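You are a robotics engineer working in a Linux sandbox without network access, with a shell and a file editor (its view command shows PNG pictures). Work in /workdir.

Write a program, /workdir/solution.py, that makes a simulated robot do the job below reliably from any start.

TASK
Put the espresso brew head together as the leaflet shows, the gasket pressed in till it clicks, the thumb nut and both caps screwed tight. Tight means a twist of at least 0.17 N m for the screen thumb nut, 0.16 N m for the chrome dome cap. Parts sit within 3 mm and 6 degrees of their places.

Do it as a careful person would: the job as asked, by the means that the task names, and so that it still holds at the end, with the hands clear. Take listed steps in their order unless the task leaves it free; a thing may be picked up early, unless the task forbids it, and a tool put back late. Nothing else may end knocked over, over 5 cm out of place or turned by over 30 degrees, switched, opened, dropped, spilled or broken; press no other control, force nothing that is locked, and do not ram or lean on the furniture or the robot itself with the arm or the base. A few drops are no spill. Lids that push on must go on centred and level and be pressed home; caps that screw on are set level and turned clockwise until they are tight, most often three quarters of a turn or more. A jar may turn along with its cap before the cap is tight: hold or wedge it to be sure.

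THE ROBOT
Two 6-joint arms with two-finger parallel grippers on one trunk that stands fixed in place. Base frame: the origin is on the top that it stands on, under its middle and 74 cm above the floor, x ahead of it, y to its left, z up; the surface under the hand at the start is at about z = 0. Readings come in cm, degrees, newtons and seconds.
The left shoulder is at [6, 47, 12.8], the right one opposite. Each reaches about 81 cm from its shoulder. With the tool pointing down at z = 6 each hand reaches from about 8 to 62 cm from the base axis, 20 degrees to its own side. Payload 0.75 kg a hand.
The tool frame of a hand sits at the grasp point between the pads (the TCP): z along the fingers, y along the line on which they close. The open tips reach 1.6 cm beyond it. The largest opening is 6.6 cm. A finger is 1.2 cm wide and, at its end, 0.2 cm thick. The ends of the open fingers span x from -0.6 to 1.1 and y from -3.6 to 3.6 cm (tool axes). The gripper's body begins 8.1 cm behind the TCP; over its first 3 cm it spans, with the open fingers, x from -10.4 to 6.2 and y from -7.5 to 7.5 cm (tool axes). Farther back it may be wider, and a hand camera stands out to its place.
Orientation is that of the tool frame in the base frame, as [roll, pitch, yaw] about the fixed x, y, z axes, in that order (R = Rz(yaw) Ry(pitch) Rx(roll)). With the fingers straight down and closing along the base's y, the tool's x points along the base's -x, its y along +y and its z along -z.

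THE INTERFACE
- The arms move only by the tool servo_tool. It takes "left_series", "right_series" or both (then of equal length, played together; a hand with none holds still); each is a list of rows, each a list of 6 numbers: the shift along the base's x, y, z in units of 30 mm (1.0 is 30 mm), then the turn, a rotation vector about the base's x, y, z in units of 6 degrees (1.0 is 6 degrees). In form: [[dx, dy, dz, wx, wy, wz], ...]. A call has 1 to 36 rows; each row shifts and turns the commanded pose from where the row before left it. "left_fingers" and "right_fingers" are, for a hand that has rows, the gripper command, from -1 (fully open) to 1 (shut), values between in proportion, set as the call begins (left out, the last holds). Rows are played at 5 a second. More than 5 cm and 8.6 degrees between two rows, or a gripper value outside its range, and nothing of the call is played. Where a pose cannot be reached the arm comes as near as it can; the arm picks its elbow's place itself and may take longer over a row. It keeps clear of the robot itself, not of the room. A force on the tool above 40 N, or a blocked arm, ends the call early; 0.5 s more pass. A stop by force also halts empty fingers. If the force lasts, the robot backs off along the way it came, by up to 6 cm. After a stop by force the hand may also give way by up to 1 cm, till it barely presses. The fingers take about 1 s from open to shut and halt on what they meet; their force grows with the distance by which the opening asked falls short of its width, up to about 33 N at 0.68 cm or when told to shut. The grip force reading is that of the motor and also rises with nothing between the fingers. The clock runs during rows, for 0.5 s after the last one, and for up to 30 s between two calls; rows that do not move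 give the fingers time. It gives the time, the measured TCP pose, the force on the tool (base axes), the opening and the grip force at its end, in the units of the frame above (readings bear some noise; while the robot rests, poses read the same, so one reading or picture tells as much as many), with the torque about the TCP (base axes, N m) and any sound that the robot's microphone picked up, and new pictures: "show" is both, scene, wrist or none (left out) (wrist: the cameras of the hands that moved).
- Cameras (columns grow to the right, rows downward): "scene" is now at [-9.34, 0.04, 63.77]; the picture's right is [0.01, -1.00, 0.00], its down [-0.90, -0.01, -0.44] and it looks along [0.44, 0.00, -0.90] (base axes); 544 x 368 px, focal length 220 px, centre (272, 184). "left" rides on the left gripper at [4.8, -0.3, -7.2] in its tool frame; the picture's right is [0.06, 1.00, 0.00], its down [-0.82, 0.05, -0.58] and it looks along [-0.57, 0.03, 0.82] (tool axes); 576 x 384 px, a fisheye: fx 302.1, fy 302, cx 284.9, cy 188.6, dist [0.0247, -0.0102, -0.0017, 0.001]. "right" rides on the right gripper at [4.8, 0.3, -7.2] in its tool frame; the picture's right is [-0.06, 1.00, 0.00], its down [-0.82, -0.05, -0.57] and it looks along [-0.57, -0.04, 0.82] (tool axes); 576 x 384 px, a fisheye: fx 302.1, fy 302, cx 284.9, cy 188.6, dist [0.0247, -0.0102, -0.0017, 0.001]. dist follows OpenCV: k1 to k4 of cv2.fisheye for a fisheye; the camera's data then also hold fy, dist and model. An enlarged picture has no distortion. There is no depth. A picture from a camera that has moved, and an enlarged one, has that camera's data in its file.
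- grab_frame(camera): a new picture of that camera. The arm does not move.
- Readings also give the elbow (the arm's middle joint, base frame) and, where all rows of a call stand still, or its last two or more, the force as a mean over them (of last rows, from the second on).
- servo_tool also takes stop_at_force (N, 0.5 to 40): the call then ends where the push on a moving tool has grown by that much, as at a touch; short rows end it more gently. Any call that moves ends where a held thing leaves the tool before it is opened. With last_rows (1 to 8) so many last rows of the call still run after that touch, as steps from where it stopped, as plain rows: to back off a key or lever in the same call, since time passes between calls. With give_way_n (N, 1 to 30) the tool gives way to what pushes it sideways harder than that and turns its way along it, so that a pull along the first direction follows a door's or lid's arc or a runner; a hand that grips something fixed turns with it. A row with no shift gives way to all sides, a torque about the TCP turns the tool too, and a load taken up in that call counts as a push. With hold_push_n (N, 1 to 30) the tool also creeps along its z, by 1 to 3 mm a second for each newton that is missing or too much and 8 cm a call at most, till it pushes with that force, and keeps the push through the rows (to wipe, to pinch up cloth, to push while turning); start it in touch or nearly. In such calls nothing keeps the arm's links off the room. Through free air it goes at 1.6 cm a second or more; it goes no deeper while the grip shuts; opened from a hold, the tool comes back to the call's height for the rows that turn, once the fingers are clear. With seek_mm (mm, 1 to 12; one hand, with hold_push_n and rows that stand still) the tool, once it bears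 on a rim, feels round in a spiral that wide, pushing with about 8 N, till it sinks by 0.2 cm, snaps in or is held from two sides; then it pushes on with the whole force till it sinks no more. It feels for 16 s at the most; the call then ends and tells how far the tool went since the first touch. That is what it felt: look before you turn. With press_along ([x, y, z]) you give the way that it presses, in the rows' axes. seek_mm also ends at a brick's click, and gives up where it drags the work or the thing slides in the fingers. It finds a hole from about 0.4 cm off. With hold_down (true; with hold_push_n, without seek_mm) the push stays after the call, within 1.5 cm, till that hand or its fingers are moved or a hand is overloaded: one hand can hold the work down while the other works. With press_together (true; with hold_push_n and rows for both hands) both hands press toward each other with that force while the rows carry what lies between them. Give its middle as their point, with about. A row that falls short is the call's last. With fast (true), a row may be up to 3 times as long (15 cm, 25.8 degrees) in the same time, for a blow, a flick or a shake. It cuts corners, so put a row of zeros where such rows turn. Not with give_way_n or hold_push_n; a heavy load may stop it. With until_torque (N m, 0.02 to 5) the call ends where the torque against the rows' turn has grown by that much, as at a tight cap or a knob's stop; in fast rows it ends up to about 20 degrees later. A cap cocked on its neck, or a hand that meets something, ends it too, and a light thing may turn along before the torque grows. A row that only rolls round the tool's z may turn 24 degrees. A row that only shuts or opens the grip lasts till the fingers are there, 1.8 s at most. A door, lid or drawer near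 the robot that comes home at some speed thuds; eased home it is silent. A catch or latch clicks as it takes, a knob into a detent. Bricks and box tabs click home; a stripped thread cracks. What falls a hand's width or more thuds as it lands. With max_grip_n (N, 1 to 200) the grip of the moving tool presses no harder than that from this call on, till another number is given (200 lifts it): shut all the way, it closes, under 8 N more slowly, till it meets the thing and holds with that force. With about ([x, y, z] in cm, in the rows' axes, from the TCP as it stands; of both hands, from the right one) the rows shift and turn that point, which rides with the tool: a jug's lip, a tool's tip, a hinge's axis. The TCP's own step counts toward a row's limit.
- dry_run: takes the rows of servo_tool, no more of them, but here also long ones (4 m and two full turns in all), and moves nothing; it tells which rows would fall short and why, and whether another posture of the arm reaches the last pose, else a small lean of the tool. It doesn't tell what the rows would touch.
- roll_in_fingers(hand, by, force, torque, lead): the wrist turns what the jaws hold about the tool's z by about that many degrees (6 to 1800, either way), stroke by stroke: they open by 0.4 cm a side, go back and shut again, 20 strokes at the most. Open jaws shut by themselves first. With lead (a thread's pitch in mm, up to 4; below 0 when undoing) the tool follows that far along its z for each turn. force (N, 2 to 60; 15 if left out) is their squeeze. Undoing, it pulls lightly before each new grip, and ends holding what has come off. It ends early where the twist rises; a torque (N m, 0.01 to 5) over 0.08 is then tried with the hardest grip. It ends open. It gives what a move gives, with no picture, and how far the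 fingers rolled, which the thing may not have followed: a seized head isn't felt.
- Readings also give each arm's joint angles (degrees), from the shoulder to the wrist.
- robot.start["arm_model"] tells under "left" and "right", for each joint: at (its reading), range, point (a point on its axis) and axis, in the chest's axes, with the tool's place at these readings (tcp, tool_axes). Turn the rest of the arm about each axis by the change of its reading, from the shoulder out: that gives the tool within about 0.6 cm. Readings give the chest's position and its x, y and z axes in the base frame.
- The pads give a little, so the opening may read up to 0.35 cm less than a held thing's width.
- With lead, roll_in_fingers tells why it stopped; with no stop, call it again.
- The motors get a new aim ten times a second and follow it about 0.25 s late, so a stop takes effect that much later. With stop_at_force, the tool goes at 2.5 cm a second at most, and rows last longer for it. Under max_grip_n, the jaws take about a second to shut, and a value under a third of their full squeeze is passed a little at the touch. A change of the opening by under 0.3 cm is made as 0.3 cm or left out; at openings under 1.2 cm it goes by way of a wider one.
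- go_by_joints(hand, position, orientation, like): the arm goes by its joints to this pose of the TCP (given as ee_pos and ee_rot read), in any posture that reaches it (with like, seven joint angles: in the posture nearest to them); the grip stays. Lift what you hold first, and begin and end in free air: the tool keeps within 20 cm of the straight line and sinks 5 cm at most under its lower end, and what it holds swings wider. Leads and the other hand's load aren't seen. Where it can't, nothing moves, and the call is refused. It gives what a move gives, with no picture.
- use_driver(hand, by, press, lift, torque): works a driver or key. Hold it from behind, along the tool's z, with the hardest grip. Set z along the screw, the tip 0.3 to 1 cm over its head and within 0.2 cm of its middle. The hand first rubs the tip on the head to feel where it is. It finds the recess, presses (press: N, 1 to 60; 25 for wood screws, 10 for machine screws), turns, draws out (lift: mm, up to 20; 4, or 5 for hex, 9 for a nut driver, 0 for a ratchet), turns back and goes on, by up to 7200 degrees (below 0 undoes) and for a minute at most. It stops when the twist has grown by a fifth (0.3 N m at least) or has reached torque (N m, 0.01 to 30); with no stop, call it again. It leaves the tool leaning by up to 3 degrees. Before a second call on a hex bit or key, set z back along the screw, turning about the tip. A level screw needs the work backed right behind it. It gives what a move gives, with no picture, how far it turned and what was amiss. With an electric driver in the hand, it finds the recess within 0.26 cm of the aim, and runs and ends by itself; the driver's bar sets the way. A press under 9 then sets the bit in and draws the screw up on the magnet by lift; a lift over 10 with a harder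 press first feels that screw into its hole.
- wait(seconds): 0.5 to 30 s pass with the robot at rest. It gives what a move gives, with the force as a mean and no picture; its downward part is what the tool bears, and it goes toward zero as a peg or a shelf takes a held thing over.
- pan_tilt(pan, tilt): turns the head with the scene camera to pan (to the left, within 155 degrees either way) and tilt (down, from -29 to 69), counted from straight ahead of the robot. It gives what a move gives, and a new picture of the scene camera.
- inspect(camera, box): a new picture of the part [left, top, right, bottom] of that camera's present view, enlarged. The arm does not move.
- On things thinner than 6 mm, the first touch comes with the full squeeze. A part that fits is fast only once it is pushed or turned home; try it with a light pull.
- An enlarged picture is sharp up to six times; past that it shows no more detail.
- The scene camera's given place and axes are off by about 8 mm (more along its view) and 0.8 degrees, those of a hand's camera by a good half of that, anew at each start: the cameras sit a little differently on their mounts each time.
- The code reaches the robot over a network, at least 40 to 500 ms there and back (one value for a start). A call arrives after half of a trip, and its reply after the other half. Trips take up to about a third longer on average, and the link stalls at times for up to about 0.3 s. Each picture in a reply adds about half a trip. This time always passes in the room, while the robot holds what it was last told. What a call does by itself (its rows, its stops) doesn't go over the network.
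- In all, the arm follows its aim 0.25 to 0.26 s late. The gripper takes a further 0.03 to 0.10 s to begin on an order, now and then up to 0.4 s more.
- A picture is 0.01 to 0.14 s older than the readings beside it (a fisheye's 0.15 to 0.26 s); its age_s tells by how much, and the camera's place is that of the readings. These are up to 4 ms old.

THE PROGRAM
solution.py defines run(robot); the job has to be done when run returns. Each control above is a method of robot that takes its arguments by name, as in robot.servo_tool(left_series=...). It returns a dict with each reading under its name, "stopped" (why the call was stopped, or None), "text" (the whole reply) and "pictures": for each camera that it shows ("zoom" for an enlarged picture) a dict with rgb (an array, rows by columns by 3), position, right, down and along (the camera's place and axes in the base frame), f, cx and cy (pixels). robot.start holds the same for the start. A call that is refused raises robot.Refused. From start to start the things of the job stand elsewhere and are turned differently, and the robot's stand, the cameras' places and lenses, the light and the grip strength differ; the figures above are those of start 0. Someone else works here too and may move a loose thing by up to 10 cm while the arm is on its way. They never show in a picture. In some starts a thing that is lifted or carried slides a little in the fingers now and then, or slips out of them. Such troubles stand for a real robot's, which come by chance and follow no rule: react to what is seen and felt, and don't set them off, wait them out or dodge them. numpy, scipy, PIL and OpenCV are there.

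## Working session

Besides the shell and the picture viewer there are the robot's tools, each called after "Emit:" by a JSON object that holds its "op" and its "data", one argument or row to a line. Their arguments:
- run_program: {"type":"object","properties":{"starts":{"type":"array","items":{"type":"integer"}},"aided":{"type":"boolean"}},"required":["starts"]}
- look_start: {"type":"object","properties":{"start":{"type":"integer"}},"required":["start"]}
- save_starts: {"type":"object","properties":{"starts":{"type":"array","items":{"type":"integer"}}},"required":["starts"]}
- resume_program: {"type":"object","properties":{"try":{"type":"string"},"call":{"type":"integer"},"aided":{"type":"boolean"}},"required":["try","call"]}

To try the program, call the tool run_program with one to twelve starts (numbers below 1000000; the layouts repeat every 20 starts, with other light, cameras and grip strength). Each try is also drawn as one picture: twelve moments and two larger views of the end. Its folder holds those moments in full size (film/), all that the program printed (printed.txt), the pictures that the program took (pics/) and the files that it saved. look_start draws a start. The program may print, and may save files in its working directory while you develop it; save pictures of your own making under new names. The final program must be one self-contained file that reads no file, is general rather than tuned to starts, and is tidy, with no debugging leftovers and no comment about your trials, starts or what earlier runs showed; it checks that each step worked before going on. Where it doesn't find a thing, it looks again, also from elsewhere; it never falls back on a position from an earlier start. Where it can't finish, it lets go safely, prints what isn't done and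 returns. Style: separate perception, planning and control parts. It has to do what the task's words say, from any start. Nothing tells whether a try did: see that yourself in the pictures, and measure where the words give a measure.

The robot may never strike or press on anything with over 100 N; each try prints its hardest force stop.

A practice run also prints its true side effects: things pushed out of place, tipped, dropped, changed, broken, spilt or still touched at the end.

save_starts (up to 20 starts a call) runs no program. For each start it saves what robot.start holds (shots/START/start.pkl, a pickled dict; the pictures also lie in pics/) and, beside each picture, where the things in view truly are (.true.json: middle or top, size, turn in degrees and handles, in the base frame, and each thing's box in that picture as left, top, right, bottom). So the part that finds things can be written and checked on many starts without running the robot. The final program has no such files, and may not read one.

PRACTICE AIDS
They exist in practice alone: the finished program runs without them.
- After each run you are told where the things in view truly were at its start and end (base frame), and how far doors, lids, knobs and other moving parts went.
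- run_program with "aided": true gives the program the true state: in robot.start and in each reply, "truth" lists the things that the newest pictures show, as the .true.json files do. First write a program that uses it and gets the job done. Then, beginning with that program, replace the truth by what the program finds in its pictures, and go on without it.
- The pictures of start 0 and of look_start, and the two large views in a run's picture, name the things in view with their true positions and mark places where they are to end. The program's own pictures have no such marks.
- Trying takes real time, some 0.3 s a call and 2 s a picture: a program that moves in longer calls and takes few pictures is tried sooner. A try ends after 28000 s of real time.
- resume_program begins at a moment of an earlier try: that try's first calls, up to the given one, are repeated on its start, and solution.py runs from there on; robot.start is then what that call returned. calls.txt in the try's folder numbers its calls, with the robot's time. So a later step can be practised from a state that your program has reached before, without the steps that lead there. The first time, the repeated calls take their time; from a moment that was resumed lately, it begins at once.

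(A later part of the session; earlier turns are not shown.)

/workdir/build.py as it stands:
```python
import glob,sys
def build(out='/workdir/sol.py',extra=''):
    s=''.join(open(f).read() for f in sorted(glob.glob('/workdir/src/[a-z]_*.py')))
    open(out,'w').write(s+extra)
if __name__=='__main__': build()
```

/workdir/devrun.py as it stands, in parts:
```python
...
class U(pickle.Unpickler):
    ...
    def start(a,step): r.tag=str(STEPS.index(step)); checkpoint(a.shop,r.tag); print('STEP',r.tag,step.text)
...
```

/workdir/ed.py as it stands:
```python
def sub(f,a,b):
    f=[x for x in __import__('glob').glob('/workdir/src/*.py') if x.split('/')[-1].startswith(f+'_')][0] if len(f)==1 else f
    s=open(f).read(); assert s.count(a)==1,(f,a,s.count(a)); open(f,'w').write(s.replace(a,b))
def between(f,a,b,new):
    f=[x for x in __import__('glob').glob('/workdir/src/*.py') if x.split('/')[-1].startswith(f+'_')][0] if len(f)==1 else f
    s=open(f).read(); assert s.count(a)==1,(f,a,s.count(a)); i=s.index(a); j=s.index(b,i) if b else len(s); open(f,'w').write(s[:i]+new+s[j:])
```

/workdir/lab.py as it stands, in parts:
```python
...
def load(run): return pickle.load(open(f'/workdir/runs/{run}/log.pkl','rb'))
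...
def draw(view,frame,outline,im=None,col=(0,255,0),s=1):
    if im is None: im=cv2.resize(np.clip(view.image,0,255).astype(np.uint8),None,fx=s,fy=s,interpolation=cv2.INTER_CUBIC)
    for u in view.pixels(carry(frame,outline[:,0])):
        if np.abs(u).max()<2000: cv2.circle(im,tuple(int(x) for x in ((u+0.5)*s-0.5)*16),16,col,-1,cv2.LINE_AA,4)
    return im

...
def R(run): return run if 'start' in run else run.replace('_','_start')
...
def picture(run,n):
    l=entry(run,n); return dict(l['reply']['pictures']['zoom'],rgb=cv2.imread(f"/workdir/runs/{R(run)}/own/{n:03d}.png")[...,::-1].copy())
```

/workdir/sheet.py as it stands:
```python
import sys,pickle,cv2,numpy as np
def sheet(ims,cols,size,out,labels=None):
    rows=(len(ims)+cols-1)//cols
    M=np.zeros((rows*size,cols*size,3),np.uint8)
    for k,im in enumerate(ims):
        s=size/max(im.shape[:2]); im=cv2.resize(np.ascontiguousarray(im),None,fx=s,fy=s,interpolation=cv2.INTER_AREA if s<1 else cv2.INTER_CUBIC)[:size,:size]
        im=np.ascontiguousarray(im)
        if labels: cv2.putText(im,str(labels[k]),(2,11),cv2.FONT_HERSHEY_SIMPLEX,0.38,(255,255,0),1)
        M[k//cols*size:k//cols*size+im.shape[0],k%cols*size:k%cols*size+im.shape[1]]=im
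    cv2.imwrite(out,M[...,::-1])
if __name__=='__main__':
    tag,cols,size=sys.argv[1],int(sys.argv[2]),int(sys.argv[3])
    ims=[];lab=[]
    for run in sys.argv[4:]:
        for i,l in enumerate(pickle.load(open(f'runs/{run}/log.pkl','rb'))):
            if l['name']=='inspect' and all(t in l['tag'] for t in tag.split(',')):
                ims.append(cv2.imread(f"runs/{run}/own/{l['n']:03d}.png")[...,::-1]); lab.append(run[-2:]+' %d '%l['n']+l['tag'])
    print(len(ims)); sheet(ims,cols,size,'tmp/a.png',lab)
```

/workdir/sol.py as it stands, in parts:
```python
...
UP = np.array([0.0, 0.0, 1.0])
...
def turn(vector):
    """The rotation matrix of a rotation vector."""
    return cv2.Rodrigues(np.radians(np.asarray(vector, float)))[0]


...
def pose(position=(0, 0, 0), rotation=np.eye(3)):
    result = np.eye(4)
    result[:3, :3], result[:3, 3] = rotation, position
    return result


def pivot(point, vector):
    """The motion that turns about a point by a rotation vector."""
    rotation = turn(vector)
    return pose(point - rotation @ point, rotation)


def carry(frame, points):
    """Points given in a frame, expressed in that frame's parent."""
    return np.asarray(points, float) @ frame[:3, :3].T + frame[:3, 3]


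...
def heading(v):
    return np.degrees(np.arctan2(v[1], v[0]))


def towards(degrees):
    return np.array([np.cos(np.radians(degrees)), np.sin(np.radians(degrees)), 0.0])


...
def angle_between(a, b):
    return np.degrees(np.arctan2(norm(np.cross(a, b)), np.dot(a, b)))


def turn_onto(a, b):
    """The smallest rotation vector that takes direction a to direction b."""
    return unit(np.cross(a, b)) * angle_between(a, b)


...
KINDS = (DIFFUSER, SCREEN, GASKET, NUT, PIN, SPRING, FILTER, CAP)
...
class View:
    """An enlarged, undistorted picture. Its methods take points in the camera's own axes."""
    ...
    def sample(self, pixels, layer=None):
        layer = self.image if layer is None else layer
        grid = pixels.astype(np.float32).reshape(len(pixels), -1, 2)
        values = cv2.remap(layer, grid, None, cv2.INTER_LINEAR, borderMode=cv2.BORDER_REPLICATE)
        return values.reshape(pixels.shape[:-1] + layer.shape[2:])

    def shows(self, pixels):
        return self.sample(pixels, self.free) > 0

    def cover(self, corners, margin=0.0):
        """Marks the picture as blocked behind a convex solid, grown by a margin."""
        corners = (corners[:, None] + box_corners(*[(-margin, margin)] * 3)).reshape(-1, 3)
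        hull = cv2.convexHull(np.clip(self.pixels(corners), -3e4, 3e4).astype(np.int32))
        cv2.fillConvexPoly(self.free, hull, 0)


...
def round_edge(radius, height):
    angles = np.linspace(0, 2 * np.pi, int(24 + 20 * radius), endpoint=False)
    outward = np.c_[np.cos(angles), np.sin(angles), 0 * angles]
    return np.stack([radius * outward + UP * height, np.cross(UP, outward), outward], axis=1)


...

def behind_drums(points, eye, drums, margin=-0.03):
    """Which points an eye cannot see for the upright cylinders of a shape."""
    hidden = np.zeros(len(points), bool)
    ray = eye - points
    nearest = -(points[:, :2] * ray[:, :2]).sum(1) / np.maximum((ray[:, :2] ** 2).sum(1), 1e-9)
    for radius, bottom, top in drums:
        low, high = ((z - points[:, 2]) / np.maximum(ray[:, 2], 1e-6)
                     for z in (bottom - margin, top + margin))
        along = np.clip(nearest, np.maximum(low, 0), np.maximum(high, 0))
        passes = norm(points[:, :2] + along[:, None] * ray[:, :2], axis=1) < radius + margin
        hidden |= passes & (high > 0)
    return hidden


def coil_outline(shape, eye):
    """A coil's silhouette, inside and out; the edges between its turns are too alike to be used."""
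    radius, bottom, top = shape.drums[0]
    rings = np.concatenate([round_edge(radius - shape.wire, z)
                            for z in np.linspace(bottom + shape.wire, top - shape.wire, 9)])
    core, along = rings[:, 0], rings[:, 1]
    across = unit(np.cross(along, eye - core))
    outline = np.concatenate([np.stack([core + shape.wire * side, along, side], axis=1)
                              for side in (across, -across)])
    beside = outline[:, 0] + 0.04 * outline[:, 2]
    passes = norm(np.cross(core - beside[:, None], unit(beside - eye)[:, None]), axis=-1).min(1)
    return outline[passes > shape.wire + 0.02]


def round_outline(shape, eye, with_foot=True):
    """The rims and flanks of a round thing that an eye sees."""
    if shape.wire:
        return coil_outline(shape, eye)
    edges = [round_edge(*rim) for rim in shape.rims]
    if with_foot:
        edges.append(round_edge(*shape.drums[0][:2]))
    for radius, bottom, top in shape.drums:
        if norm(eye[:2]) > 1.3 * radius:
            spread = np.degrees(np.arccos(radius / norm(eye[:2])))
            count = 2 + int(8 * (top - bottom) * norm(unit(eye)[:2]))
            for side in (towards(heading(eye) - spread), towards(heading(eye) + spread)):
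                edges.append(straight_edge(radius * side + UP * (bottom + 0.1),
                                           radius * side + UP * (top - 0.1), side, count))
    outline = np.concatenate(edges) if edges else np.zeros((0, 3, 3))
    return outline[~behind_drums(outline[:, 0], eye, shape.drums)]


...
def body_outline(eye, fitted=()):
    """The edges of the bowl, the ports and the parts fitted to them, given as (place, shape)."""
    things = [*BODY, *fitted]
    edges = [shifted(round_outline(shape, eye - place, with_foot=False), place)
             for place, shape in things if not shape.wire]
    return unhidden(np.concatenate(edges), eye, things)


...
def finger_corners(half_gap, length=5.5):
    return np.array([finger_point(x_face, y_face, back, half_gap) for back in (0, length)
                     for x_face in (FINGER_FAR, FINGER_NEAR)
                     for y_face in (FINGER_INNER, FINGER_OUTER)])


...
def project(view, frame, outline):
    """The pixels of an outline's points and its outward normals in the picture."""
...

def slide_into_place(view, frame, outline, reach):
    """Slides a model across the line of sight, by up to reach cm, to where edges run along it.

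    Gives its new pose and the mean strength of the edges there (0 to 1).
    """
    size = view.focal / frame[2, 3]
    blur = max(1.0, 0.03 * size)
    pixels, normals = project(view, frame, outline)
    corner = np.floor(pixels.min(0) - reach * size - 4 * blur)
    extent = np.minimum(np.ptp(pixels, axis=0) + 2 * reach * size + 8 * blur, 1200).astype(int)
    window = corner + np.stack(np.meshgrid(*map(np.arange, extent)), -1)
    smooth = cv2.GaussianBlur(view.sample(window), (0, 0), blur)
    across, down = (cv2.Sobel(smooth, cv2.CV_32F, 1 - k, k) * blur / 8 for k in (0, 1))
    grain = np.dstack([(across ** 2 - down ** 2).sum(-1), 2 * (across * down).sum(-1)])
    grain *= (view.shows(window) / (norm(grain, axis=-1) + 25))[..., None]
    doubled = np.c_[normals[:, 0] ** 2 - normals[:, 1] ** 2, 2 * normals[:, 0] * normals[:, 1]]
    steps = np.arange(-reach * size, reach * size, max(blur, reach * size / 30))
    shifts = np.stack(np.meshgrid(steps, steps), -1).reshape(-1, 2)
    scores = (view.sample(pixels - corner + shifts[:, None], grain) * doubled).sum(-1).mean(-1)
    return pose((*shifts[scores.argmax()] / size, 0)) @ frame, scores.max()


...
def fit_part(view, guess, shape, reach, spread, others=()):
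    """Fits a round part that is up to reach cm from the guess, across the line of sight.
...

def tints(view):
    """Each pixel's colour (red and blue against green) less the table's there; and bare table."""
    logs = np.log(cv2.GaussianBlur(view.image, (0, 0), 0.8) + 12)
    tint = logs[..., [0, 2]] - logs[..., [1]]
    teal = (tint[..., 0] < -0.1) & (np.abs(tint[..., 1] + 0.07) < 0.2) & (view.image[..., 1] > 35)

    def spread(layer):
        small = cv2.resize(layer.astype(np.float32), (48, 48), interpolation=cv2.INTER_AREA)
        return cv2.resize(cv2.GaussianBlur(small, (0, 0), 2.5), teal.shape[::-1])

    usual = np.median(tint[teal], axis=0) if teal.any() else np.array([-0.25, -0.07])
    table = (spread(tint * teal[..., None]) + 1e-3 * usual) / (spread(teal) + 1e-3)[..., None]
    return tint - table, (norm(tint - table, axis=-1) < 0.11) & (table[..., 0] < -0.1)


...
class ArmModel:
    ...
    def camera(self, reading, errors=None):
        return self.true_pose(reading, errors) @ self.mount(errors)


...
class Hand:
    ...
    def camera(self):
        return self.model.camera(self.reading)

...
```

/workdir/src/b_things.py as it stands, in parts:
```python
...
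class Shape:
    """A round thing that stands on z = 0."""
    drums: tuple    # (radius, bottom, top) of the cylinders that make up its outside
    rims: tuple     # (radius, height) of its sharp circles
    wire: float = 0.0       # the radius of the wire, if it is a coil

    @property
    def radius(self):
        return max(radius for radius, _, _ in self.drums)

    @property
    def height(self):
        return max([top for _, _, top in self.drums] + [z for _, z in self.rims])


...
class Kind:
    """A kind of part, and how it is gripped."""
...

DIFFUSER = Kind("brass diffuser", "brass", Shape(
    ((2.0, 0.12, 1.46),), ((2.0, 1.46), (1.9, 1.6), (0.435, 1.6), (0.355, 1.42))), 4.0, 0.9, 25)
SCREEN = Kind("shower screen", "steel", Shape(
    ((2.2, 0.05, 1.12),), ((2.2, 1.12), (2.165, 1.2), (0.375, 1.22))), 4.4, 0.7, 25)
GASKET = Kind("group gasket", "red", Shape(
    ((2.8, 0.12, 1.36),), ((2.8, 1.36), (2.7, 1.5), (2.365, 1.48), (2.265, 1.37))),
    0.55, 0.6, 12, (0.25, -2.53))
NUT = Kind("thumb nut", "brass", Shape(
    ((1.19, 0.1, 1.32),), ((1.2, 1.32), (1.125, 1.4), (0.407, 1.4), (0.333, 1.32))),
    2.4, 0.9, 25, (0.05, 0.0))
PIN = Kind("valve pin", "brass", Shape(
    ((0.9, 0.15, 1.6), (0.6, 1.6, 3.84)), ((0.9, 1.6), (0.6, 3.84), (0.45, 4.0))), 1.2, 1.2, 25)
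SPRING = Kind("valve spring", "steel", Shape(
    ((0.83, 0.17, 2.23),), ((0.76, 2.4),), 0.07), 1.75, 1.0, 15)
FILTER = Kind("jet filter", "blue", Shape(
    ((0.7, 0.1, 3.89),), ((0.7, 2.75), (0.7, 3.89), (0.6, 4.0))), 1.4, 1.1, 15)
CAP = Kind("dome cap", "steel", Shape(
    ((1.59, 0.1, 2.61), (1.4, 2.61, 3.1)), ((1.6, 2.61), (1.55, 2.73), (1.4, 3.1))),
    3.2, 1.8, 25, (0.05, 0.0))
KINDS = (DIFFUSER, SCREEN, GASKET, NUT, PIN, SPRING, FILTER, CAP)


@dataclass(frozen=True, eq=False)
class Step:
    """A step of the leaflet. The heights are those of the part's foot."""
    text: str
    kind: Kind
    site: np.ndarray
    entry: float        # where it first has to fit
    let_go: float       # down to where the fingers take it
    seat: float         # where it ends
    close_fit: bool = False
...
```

```bash
cd /workdir; for s in 2 6 7 8 12 13; do echo "# $s"; grep -E "DROP|skip|CRASH|left the tool" runs/035_start$s/printed.txt | grep -v "<main" | sed 's/  */ /g; s/DROP //' | grep -v "play<follow \[" | cut -c1-150; done
```

```text
# 2
brass diffuser [25.52 4.77 15.69] went 14 [13.0, 10.7, 0.8] tilt 0 yaw 125.0 [4.0, 3.8, 1.6] [0.0, 1.6] body [ -1. -22.7]
shower screen [31.12 10.84 16.53] unseen
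group gasket [35.3 -0.16 12.84] unseen
thumb nut [21.5 12.28 16.85] unseen
valve pin [ 29.97 -13.43 17.19] unseen
valve spring [ 19.26 -15.47 17.29] unseen
jet filter [ 24.09 -10.94 15.85] unseen
dome cap [ 29.48 -12.94 17.16] unseen
dome cap [ 16.96 -15.16 17.27] unseen
# 6
skip the brass diffuser is not where it was seen
shower screen [43.19 13.18 16.86] went 12 [51.5, 21.5, 0.6] tilt 0 yaw 85.0 [4.4, 4.4, 1.2] [0.0, 1.2] body [-27.4 -21.1]
group gasket [36.43 1.15 16.74] went 11 [30.1, 10.4, 0.8] tilt 0 yaw -58.0 [5.6, 5.5, 1.5] [0.0, 1.5] body [ -3.7 -16.8]
thumb nut [36.55 -1.68 16.86] went 6 [39.4, 3.6, 1.1] tilt 90 yaw -55.0 [2.4, 2.3, 1.4] [-0.3, 2.6] body [-10.6 -7.5]
valve pin [ 28.07 -28.9 17.2 ] went 19 [9.4, -27.3, 0.8] tilt 98 yaw -140.0 [1.8, 1.8, 4.0] [-0.6, 2.3] body [27.1 13.3]
valve spring [ 20.56 -16.12 17.05] went 18 [4.1, -22.2, 0.8] tilt 90 yaw -113.0 [1.8, 1.7, 2.4] [-0.3, 1.9] body [30.7 6.8]
jet filter [ 27.03 -35.37 16.89] went 10 [19.4, -42.3, 0.7] tilt 90 yaw -76.0 [1.4, 1.4, 4.0] [0.0, 1.5] body [21.9 30.5]
dome cap [ 36.71 -23.79 16.75] went 15 [26.0, -34.3, 2.2] tilt 52 yaw 123.0 [3.2, 3.2, 3.3] [-0.6, 5.0] body [13.2 24.8]
skip the dome cap is not where it was seen
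# 7
brass diffuser [22.27 7.69 16.87] went 10 [17.0, 15.8, 0.8] tilt 0 yaw 4.0 [4.0, 3.8, 1.6] [0.0, 1.6] body [24.3 14.1]
shower screen [41.54 33.15 17. ] unseen
group gasket [ 36.07 -11.33 16.54] unseen
thumb nut [33.68 0.73 16.81] unseen
valve pin [33.35 -4.63 17. ] unseen
valve spring [33.69 -8. 17.02] unseen
jet filter [26.89 -1.85 16.89] unseen
dome cap [ 28.94 -12.01 17.02] unseen
dome cap [32.97 0.96 13.6 ] unseen
# 8
brass diffuser [26.65 -3.06 16.86] unseen
shower screen [ 38.33 -14.12 16.39] unseen
group gasket [ 38.76 -14.59 16.44] unseen
thumb nut [20.62 -4.65 16.89] unseen
valve pin [ 36.8 -10.27 15.42] unseen
valve spring [ 36.92 -10.46 13.68] unseen
jet filter [ 33. -19.01 17.41] unseen
dome cap [ 38.05 -29.06 17.42] unseen
dome cap [33.63 -4.49 17.11] unseen
# 12
brass diffuser [23.09 3.34 17.03] went 18 [33.9, 18.1, 0.8] tilt 180 yaw 177.0 [4.0, 3.8, 1.6] [0.0, 1.6] body [19.4 2.4]
shower screen [18.56 -1.6 13.09] went 14 [25.5, 10.0, 4.0] tilt 116 yaw -99.0 [4.4, 4.4, 1.2] [1.0, 7.1] body [7.7 3. ]
group gasket [15.11 12.62 17.32] went 9 [10.4, 20.4, 0.8] tilt 0 yaw -73.0 [5.6, 5.5, 1.5] [0.0, 1.5] body [ 5. 21.1]
thumb nut [23.89 -1.87 16.01] unseen
valve pin [33.88 -1.26 16.76] unseen
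jet filter [23.23 0.73 16.74] unseen
dome cap [33.06 -5.9 16.7 ] unseen
dome cap [27.91 8.05 16.65] unseen
# 13
brass diffuser [ 32.31 -13.45 16.07] went 16 [26.9, 1.3, 1.9] tilt 90 yaw -23.0 [4.0, 3.8, 1.6] [-0.6, 4.4] body [ -1.7 -18.6]
shower screen [ 32.76 -16.72 16.2 ] went 8 [30.5, -9.1, 1.6] tilt 30 yaw 8.0 [4.4, 4.4, 1.2] [-0.1, 3.3] body [-4.1 -7.9]
group gasket [34.6 -0.19 16.52] went 10 [32.8, 9.4, 0.8] tilt 0 yaw -136.0 [5.6, 5.5, 1.5] [0.0, 1.5] body [ -8.5 -26. ]
thumb nut [ 9.4 12.74 16.97] unseen
valve pin [ 29.39 -35.71 16.92] went 7 [24.0, -40.6, 0.8] tilt 98 yaw 36.0 [1.8, 1.8, 4.0] [-0.5, 2.2] body [ 5.9 22.7]
jet filter [ 19.39 -18.33 15.29] went 12 [21.9, -30.0, 0.7] tilt 90 yaw 174.0 [1.4, 1.4, 4.0] [-0.2, 1.6] body [ 6.8 11.9]
dome cap [ 25.13 -17.79 13.73] went 16 [26.9, -33.7, 1.6] tilt 90 yaw 7.0 [3.2, 3.2, 3.3] [-0.5, 3.7] body [ 2.2 16.2]
skip the dome cap is not where it was seen
```

```bash
cd /workdir; python3 - <<'E'
from lab import *
for run in ('035_2','035_8'):
    print(run,[(l['n'],len(l['reply'].get('truth',[]))) for l in load(R(run)) if l['name'] in('inspect','grab_frame')][16:50])
l=[l for l in load(R('035_8')) if l['name']=='grab_frame'][2]; print(l['reply']['text'][:600])
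E
```

```text
035_2 [(57, 10), (62, 10), (63, 10), (66, 10), (71, 10), (78, 11), (81, 11), (84, 11), (85, 11), (92, 10), (97, 10), (103, 10), (104, 10), (109, 11), (110, 11), (113, 11), (116, 11), (123, 0), (126, 0), (129, 0), (130, 0), (131, 0), (136, 0), (137, 0), (140, 0), (144, 0), (151, 0), (154, 0), (157, 0), (158, 0), (159, 0), (164, 0), (165, 0), (168, 0)]
035_8 [(57, 11), (64, 11), (65, 11), (68, 11), (72, 11), (79, 0), (82, 0), (85, 0), (86, 0), (87, 0), (92, 0), (93, 0), (96, 0), (99, 0), (106, 0), (107, 0), (108, 0), (113, 0), (114, 0), (117, 0), (126, 0), (133, 0), (134, 0), (135, 0), (140, 0), (141, 0), (144, 0), (148, 0), (155, 0), (158, 0), (161, 0), (162, 0), (163, 0), (171, 0)]
taken
```

View /workdir/runs/035_start8/film.png

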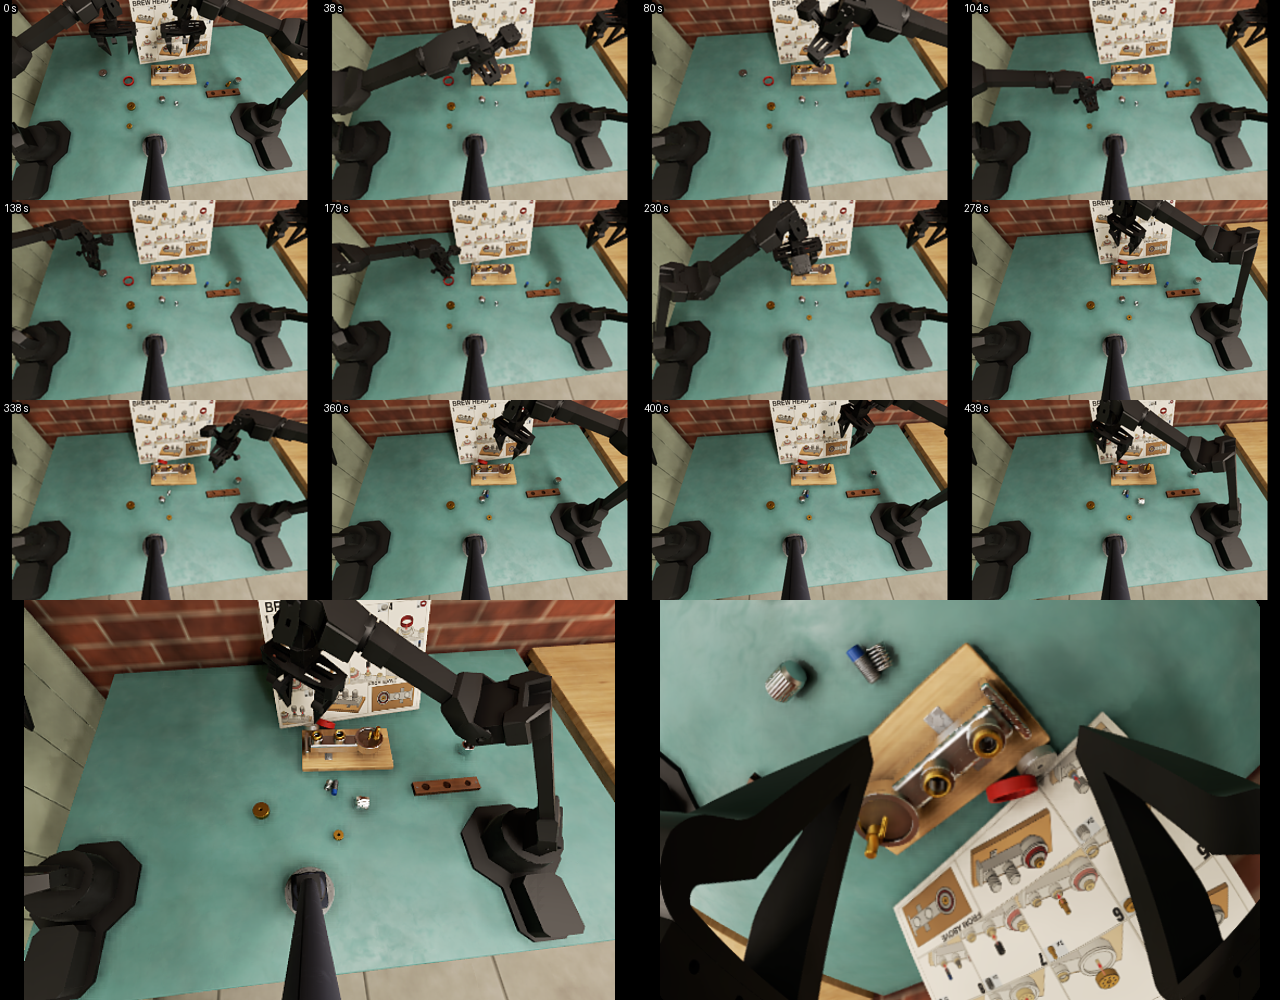

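```bash
cd /workdir; python3 - <<'E'
from lab import *
ims=[];lab=[]
for s in (6,12,13):
    for d in pickle.load(open(f'runs/035_start{s}/drops.pkl','rb')):
        if d['truth']['tilt']>0:
            for v in d['views']:
                ims.append(picture(f'035_{s}',v[0])['rgb']); lab.append(f"{s} {v[0]} {d['kind']} t{d['truth']['tilt']}")
print(len(ims)); sheet(ims,7,270,'tmp/a.png',lab)
E
```

```text
34
```

View /workdir/tmp/a.png

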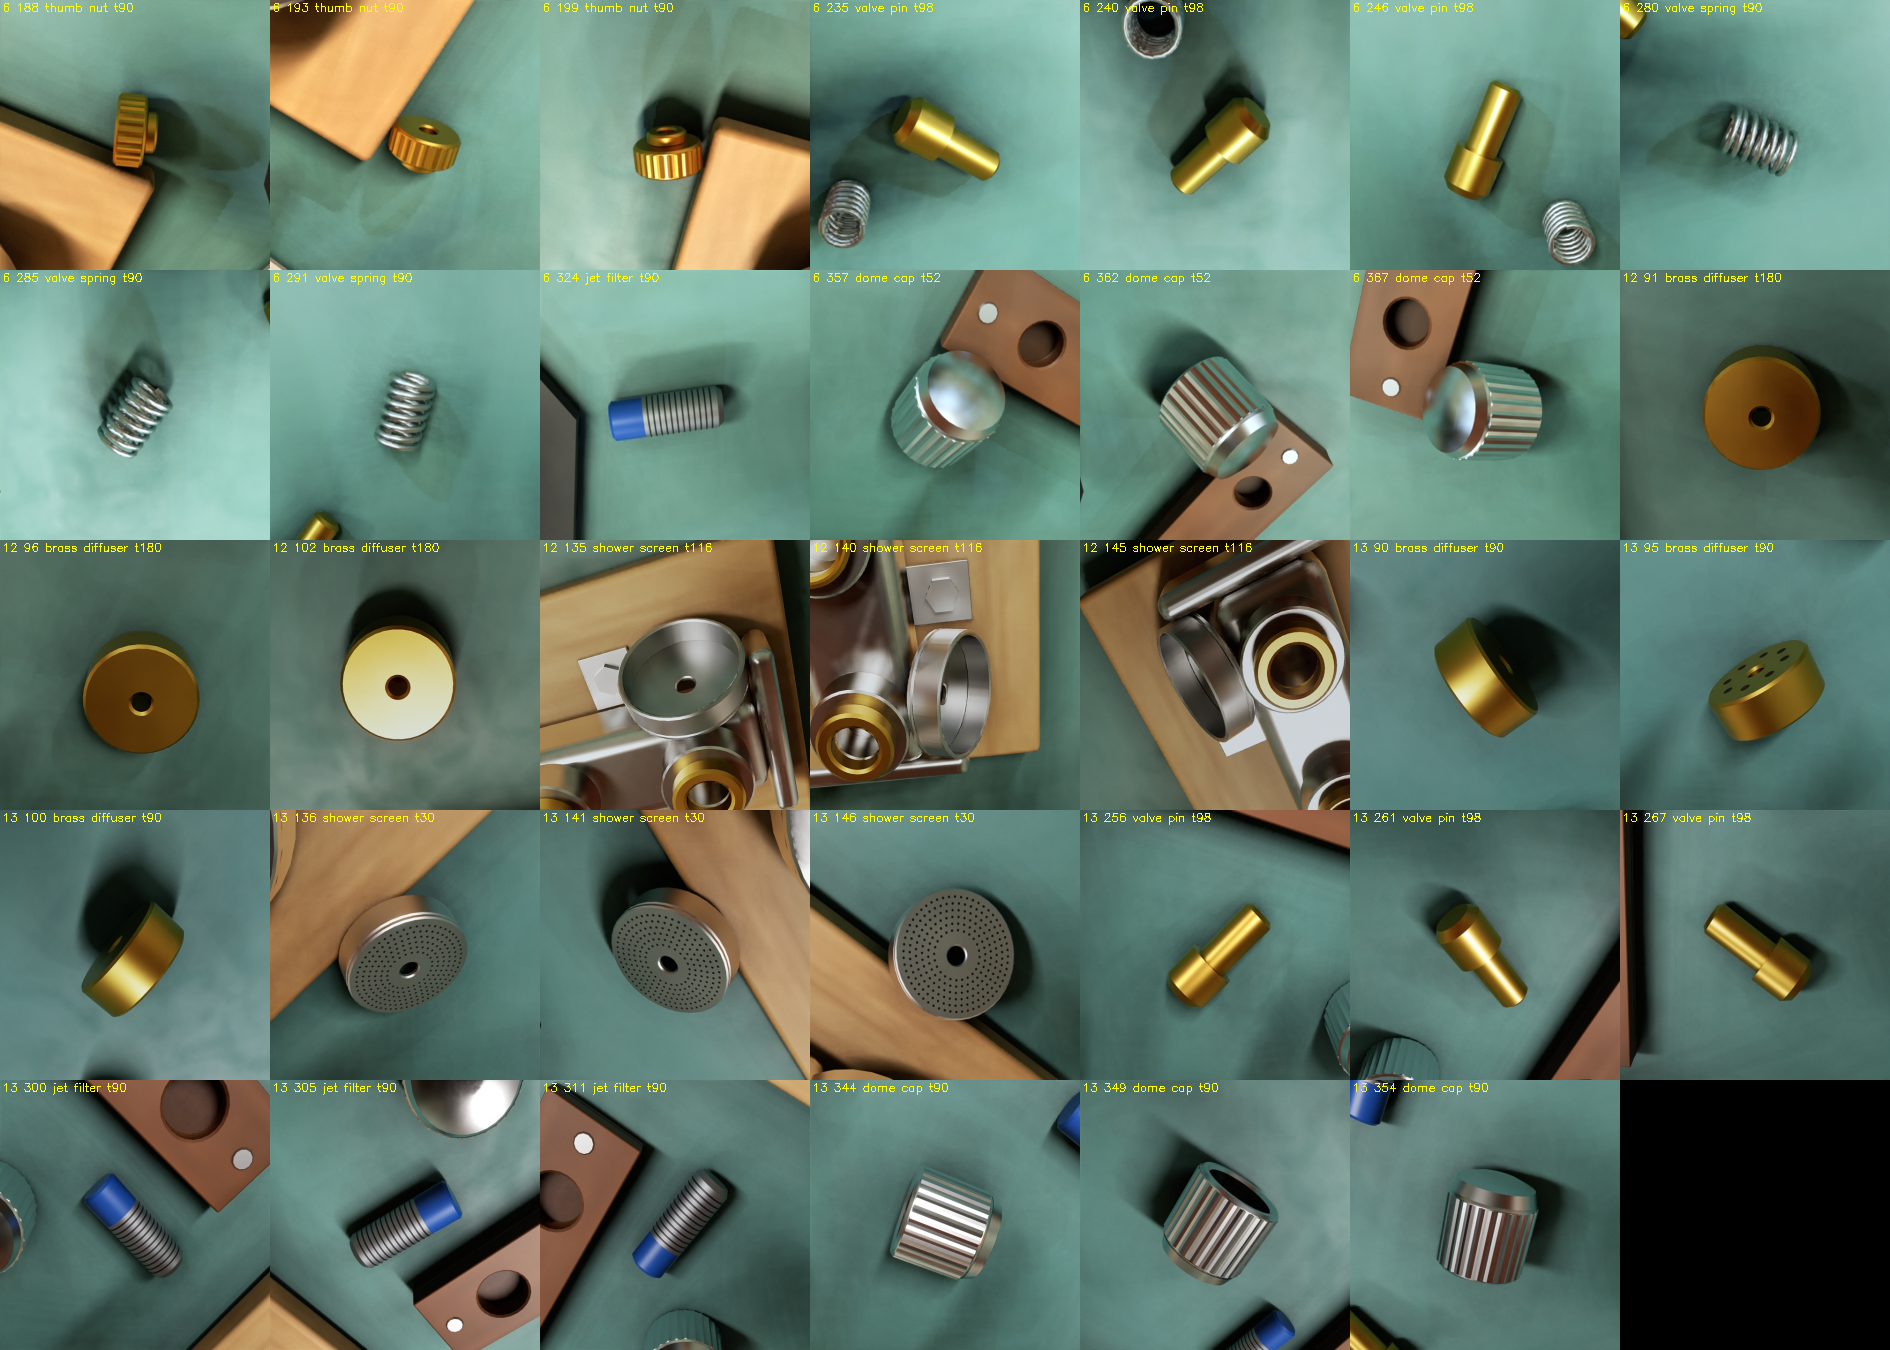

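```bash
cd /workdir; python3 - <<'E'
from ed import *
between('c','def behind_drums','def coil_outline','''def behind_drums(points, eye, drums, margin=-0.03):
    """Which points an eye cannot see for the upright cylinders of a shape."""
    hidden = np.zeros(len(points), bool)
    ray = eye - points
    climb = np.where(np.abs(ray[:, 2]) < 1e-6, 1e-6, ray[:, 2])
    nearest = -(points[:, :2] * ray[:, :2]).sum(1) / np.maximum((ray[:, :2] ** 2).sum(1), 1e-9)
    for radius, bottom, top in drums:
        ends = (np.array([[bottom - margin], [top + margin]]) - points[:, 2]) / climb
        along = np.clip(nearest, *np.maximum(np.sort(ends, axis=0), 0))
        passes = norm(points[:, :2] + along[:, None] * ray[:, :2], axis=1) < radius + margin
        hidden |= passes & (ends.max(0) > 0)
    return hidden


''')
sub('c','''def round_outline(shape, eye, with_foot=True):''','''def round_outline(shape, eye):''')
sub('c','''    if with_foot:
        edges.append(round_edge(*shape.drums[0][:2]))
''','')
sub('c','round_outline(shape, eye - place, with_foot=False)','round_outline(replace(shape, foot=()), eye - place)')
sub('c','for rim in shape.rims]','for rim in shape.rims + shape.foot]')
sub('b','''    wire: float = 0.0 ''','''    foot: tuple = ()        # those at its lower end
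    wire: float = 0.0 ''')
between('b','DIFFUSER = Kind','KINDS = ','''DIFFUSER = Kind("brass diffuser", "brass", Shape(
    drums=((2.0, 0.12, 1.46),),
    rims=((2.0, 1.46), (1.9, 1.6), (0.435, 1.6), (0.355, 1.42)),
    foot=((2.0, 0.12), (1.9, 0.0), (0.435, 0.0))), 4.0, 0.9, 25)
SCREEN = Kind("shower screen", "steel", Shape(
    drums=((2.2, 0.05, 1.12),),
    rims=((2.2, 1.12), (2.165, 1.2), (0.375, 1.22)),
    foot=((2.2, 0.05), (2.05, 0.0))), 4.4, 0.7, 25)
GASKET = Kind("group gasket", "red", Shape(
    drums=((2.8, 0.12, 1.36),),
    rims=((2.8, 1.36), (2.7, 1.5), (2.365, 1.48), (2.265, 1.37)),
    foot=((2.8, 0.12), (2.7, 0.0), (2.365, 0.02))), 0.55, 0.6, 12, (0.25, -2.53))
NUT = Kind("thumb nut", "brass", Shape(
    drums=((0.66, 0.05, 0.45), (1.19, 0.45, 1.32)),
    rims=((1.2, 1.32), (1.125, 1.4), (0.407, 1.4), (0.333, 1.32)),
    foot=((1.19, 0.47), (0.66, 0.04), (0.39, 0.0))), 2.4, 0.9, 25, (0.05, 0.0))
PIN = Kind("valve pin", "brass", Shape(
    drums=((0.9, 0.35, 1.6), (0.6, 1.6, 3.84)),
    rims=((0.9, 1.6), (0.6, 3.84), (0.45, 4.0)),
    foot=((0.9, 0.35), (0.6, 0.0))), 1.2, 1.2, 25)
SPRING = Kind("valve spring", "steel", Shape(
    drums=((0.83, 0.17, 2.23),), rims=((0.76, 2.4),), wire=0.07), 1.75, 1.0, 15)
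FILTER = Kind("jet filter", "blue", Shape(
    drums=((0.7, 0.1, 3.89),),
    rims=((0.7, 2.75), (0.7, 3.89), (0.6, 4.0)),
    foot=((0.7, 0.1), (0.6, 0.0))), 1.4, 1.1, 15)
CAP = Kind("dome cap", "steel", Shape(
    drums=((1.59, 0.1, 2.61), (1.4, 2.61, 3.1)),
    rims=((1.6, 2.61), (1.55, 2.73), (1.4, 3.1)),
    foot=((1.59, 0.1), (1.5, 0.0), (1.25, 0.0))), 3.2, 1.8, 25, (0.05, 0.0))
''')
between('c','def slide_into_place',None,'''class Grain:
    """The way that the edges run in a window of a picture, and how marked they are."""

    def __init__(self, view, low, high, blur):
        self.view, self.blur, self.corner = view, blur, np.floor(low - 4 * blur)
        extent = np.minimum(high - low + 8 * blur, 1200).astype(int)
        window = self.corner + np.stack(np.meshgrid(*map(np.arange, extent)), -1)
        smooth = cv2.GaussianBlur(view.sample(window), (0, 0), blur)
        across, down = (cv2.Sobel(smooth, cv2.CV_32F, 1 - k, k) * blur / 8 for k in (0, 1))
        self.layer = np.dstack([(across ** 2 - down ** 2).sum(-1), 2 * (across * down).sum(-1)])
        self.layer *= (view.shows(window) / (norm(self.layer, axis=-1) + 25))[..., None]

    def slide(self, frame, outline, reach, places=30):
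        """Slides a model across the line of sight, by up to reach cm, to where edges run along it.

        Gives its new pose and the mean strength of the edges there (0 to 1).
        """
        size = self.view.focal / frame[2, 3]
        pixels, normals = project(self.view, frame, outline)
        doubled = np.c_[normals[:, 0] ** 2 - normals[:, 1] ** 2, 2 * normals[:, 0] * normals[:, 1]]
        steps = np.arange(-reach * size, reach * size, max(self.blur, reach * size / places))
        shifts = np.stack(np.meshgrid(steps, steps), -1).reshape(-1, 2).astype(np.float32)
        found = self.view.sample((pixels - self.corner).astype(np.float32) + shifts[:, None], self.layer)
        scores = found.reshape(len(shifts), -1) @ doubled.ravel().astype(np.float32) / len(pixels)
        return pose((*shifts[scores.argmax()] / size, 0)) @ frame, scores.max()


def slide_into_place(view, frame, outline, reach):
    size = view.focal / frame[2, 3]
    pixels = view.pixels(carry(frame, outline[:, 0]))
    grain = Grain(view, pixels.min(0) - reach * size, pixels.max(0) + reach * size, max(1.0, 0.03 * size))
    return grain.slide(frame, outline, reach)
''')
sub('d','def tints(view):','''def directions(count):
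    """So many directions, spread evenly over the sphere."""
    z = (2 * np.arange(count) + 1) / count - 1
    return np.array([np.sqrt(1 - h * h) * towards(137.5 * k) + h * UP for k, h in enumerate(z)])


def about_middle(shape, middle, axis):
    """The pose of a round thing that has its middle at a point and its axis along a direction."""
    return pose(middle - axis * shape.height / 2, turn(turn_onto(UP, axis + 1e-4)))


def fit_tumbled(view, camera, shape, middles, reach):
    """Fits of a part that may lie any way up, with its middle near one of these points."""
    middles = carry(inv(camera), middles)
    size = view.focal / middles[:, 2].min()
    pixels, extent = view.pixels(middles), size * (reach + shape.radius + shape.height / 2)
    grain = Grain(view, pixels.min(0) - extent, pixels.max(0) + extent, 0.09 * size)
    axes = np.concatenate([[UP, -UP], [towards(yaw) for yaw in range(0, 360, 12)], directions(80)])
    starts = []
    for axis in axes @ camera[:3, :3]:
        for middle in middles:
            frame = about_middle(shape, middle, axis)
            outline = round_outline(shape, inv(frame)[:3, 3])
            starts.append(grain.slide(frame, outline[::len(outline) // 100 + 1], reach, 20))
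    starts.sort(key=lambda start: -start[1])
    frames = [frame for frame, _ in starts[:10]]
    frames += [frame @ pivot(UP * shape.height / 2, [180, 0, 0]) for frame in frames[:5]]
    return [refit_tumbled(view, frame, shape) for frame in frames]


def refit_tumbled(view, frame, shape, spread=(0.6, 0.6, 0.6, 10, 10, 0.01)):
    for _ in range(2):
        fit = fit_part(view, frame, shape, 0.4, spread)
        frame = fit.frame
    return fit


def tints(view):''')
E
python3 build.py; cat > y1.py <<'E'
from lab import *
ims=[];lab=[]
K={k.name:k for k in KINDS}
rng=np.random.default_rng(0)
for s in (6,12,13):
    for d in pickle.load(open(f'runs/035_start{s}/drops.pkl','rb')):
        if d['truth']['tilt']>0:
            for n,side,cam,mount in d['views']:
                k=K[d['kind']]; view=View(picture(f'035_{s}',n))
                for half in(-3.3,3.3): view.cover(carry(inv(mount),finger_corners(half)),0.06)
                c=np.array(d['truth']['centre']); g=c+np.r_[rng.uniform(-1,1,2),rng.uniform(-.5,.5)]
                t=time.time(); fits=fit_tumbled(view,cam,k.shape,[g],2.0); t=time.time()-t
                f=max(fits,key=lambda f:f.matches[0]); w=cam@f.frame
                other=max([x.matches[0] for x in fits if x.frame[:3,2]@f.frame[:3,2]<0.8],default=0)
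                print(s,n,k.name[-8:],'m %.2f other %.2f'%(f.matches[0],other),'off',carry(w,UP*k.shape.height/2)-c,'tilt %.0f/%d'%(angle_between(w[:3,2],UP),d['truth']['tilt']),'dir %.0f'%heading(w[:3,2]),'%.1fs'%t)
                ims.append(draw(view,f.frame,round_outline(k.shape,inv(f.frame)[:3,3]))[60:-60,60:-60]); lab.append(f"{s} {n} %.2f"%f.matches[0])
sheet(ims,7,270,'tmp/a.png',lab)
E
python3 y1.py
```

```text
6 188 humb nut m 0.68 other 0.58 off [-0.37  0.39  0.14] tilt 89/90 dir -146 1.1s
6 193 humb nut m 0.66 other 0.45 off [-0.4   0.34 -0.01] tilt 90/90 dir -145 1.1s
6 199 humb nut m 0.52 other 0.50 off [-0.17  0.27  0.35] tilt 88/90 dir -143 1.0s
6 235 alve pin m 0.66 other 0.26 off [-0.19  0.14 -0.48] tilt 97/98 dir 134 1.0s
6 240 alve pin m 0.36 other 0.29 off [-0.06 -0.15 -0.04] tilt 90/98 dir 131 1.1s
6 246 alve pin m 0.76 other 0.34 off [-0.08  0.07 -0.25] tilt 100/98 dir 134 1.1s
6 280 e spring m 0.44 other 0.43 off [ 0.3  -0.4  -0.62] tilt 165/90 dir 107 4.2s
6 285 e spring m 0.49 other 0.46 off [-0.15 -0.28 -0.72] tilt 79/90 dir -20 4.0s
6 291 e spring m 0.48 other 0.47 off [ 0.02  0.24 -0.51] tilt 164/90 dir 128 3.9s
6 324 t filter m 0.55 other 0.51 off [-0.46  0.23  0.35] tilt 54/90 dir 26 1.0s
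6 357 dome cap m 0.38 other 0.33 off [ 0.   -0.01 -0.85] tilt 50/52 dir 172 1.2s
6 362 dome cap m 0.37 other 0.34 off [ 0.08  0.08 -0.71] tilt 106/52 dir -111 1.4s
6 367 dome cap m 0.35 other 0.32 off [-0.14  0.19  0.33] tilt 38/52 dir 46 1.3s
12 91 diffuser m 0.83 other 0.82 off [-0.    0.31 -0.05] tilt 0/180 dir 121 1.2s
12 96 diffuser m 0.89 other 0.89 off [ 0.05  0.36 -0.05] tilt 1/180 dir 99 1.3s
12 102 diffuser m 0.89 other 0.87 off [ 0.01  0.31 -0.08] tilt 180/180 dir 6 1.2s
12 135 r screen m 0.59 other 0.42 off [0.04 0.41 0.06] tilt 116/116 dir -43 1.1s
12 140 r screen m 0.72 other 0.50 off [0.06 0.34 0.1 ] tilt 116/116 dir -43 1.0s
12 145 r screen m 0.36 other 0.33 off [ 0.19  0.28 -0.09] tilt 120/116 dir -47 1.1s
13 90 diffuser m 0.61 other 0.37 off [-0.09  0.26 -0.17] tilt 90/90 dir -113 1.1s
13 95 diffuser m 0.64 other 0.60 off [-0.13  0.34 -0.14] tilt 90/90 dir 67 1.2s
13 100 diffuser m 0.60 other 0.55 off [-0.17  0.12 -0.13] tilt 89/90 dir -113 1.2s
13 136 r screen m 0.76 other 0.44 off [0.12 0.07 0.01] tilt 30/30 dir 96 1.2s
13 141 r screen m 0.75 other 0.56 off [0.12 0.05 0.03] tilt 30/30 dir 97 1.2s
13 146 r screen m 0.73 other 0.48 off [0.16 0.16 0.08] tilt 29/30 dir 95 1.3s
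13 256 alve pin m 0.70 other 0.30 off [-0.05  0.16 -0.08] tilt 99/98 dir 151 1.0s
13 261 alve pin m 0.37 other 0.32 off [ 0.04  0.12 -0.14] tilt 86/98 dir 154 1.0s
13 267 alve pin m 0.64 other 0.32 off [-0.02  0.19 -0.07] tilt 96/98 dir 150 1.0s
13 300 t filter m 0.69 other 0.68 off [ 0.16  0.14 -0.44] tilt 90/90 dir -96 1.0s
13 305 t filter m 0.76 other 0.61 off [-0.02  0.09 -0.21] tilt 90/90 dir 84 1.1s
13 311 t filter m 0.68 other 0.66 off [ 0.11  0.07 -0.19] tilt 95/90 dir -95 1.1s
13 344 dome cap m 0.60 other 0.53 off [ 0.07  0.02 -0.1 ] tilt 90/90 dir 97 1.2s
13 349 dome cap m 0.59 other 0.47 off [-0.08  0.14 -0.41] tilt 88/90 dir 96 1.2s
13 354 dome cap m 0.51 other 0.43 off [0.04 0.07 0.01] tilt 88/90 dir 97 1.2s
```

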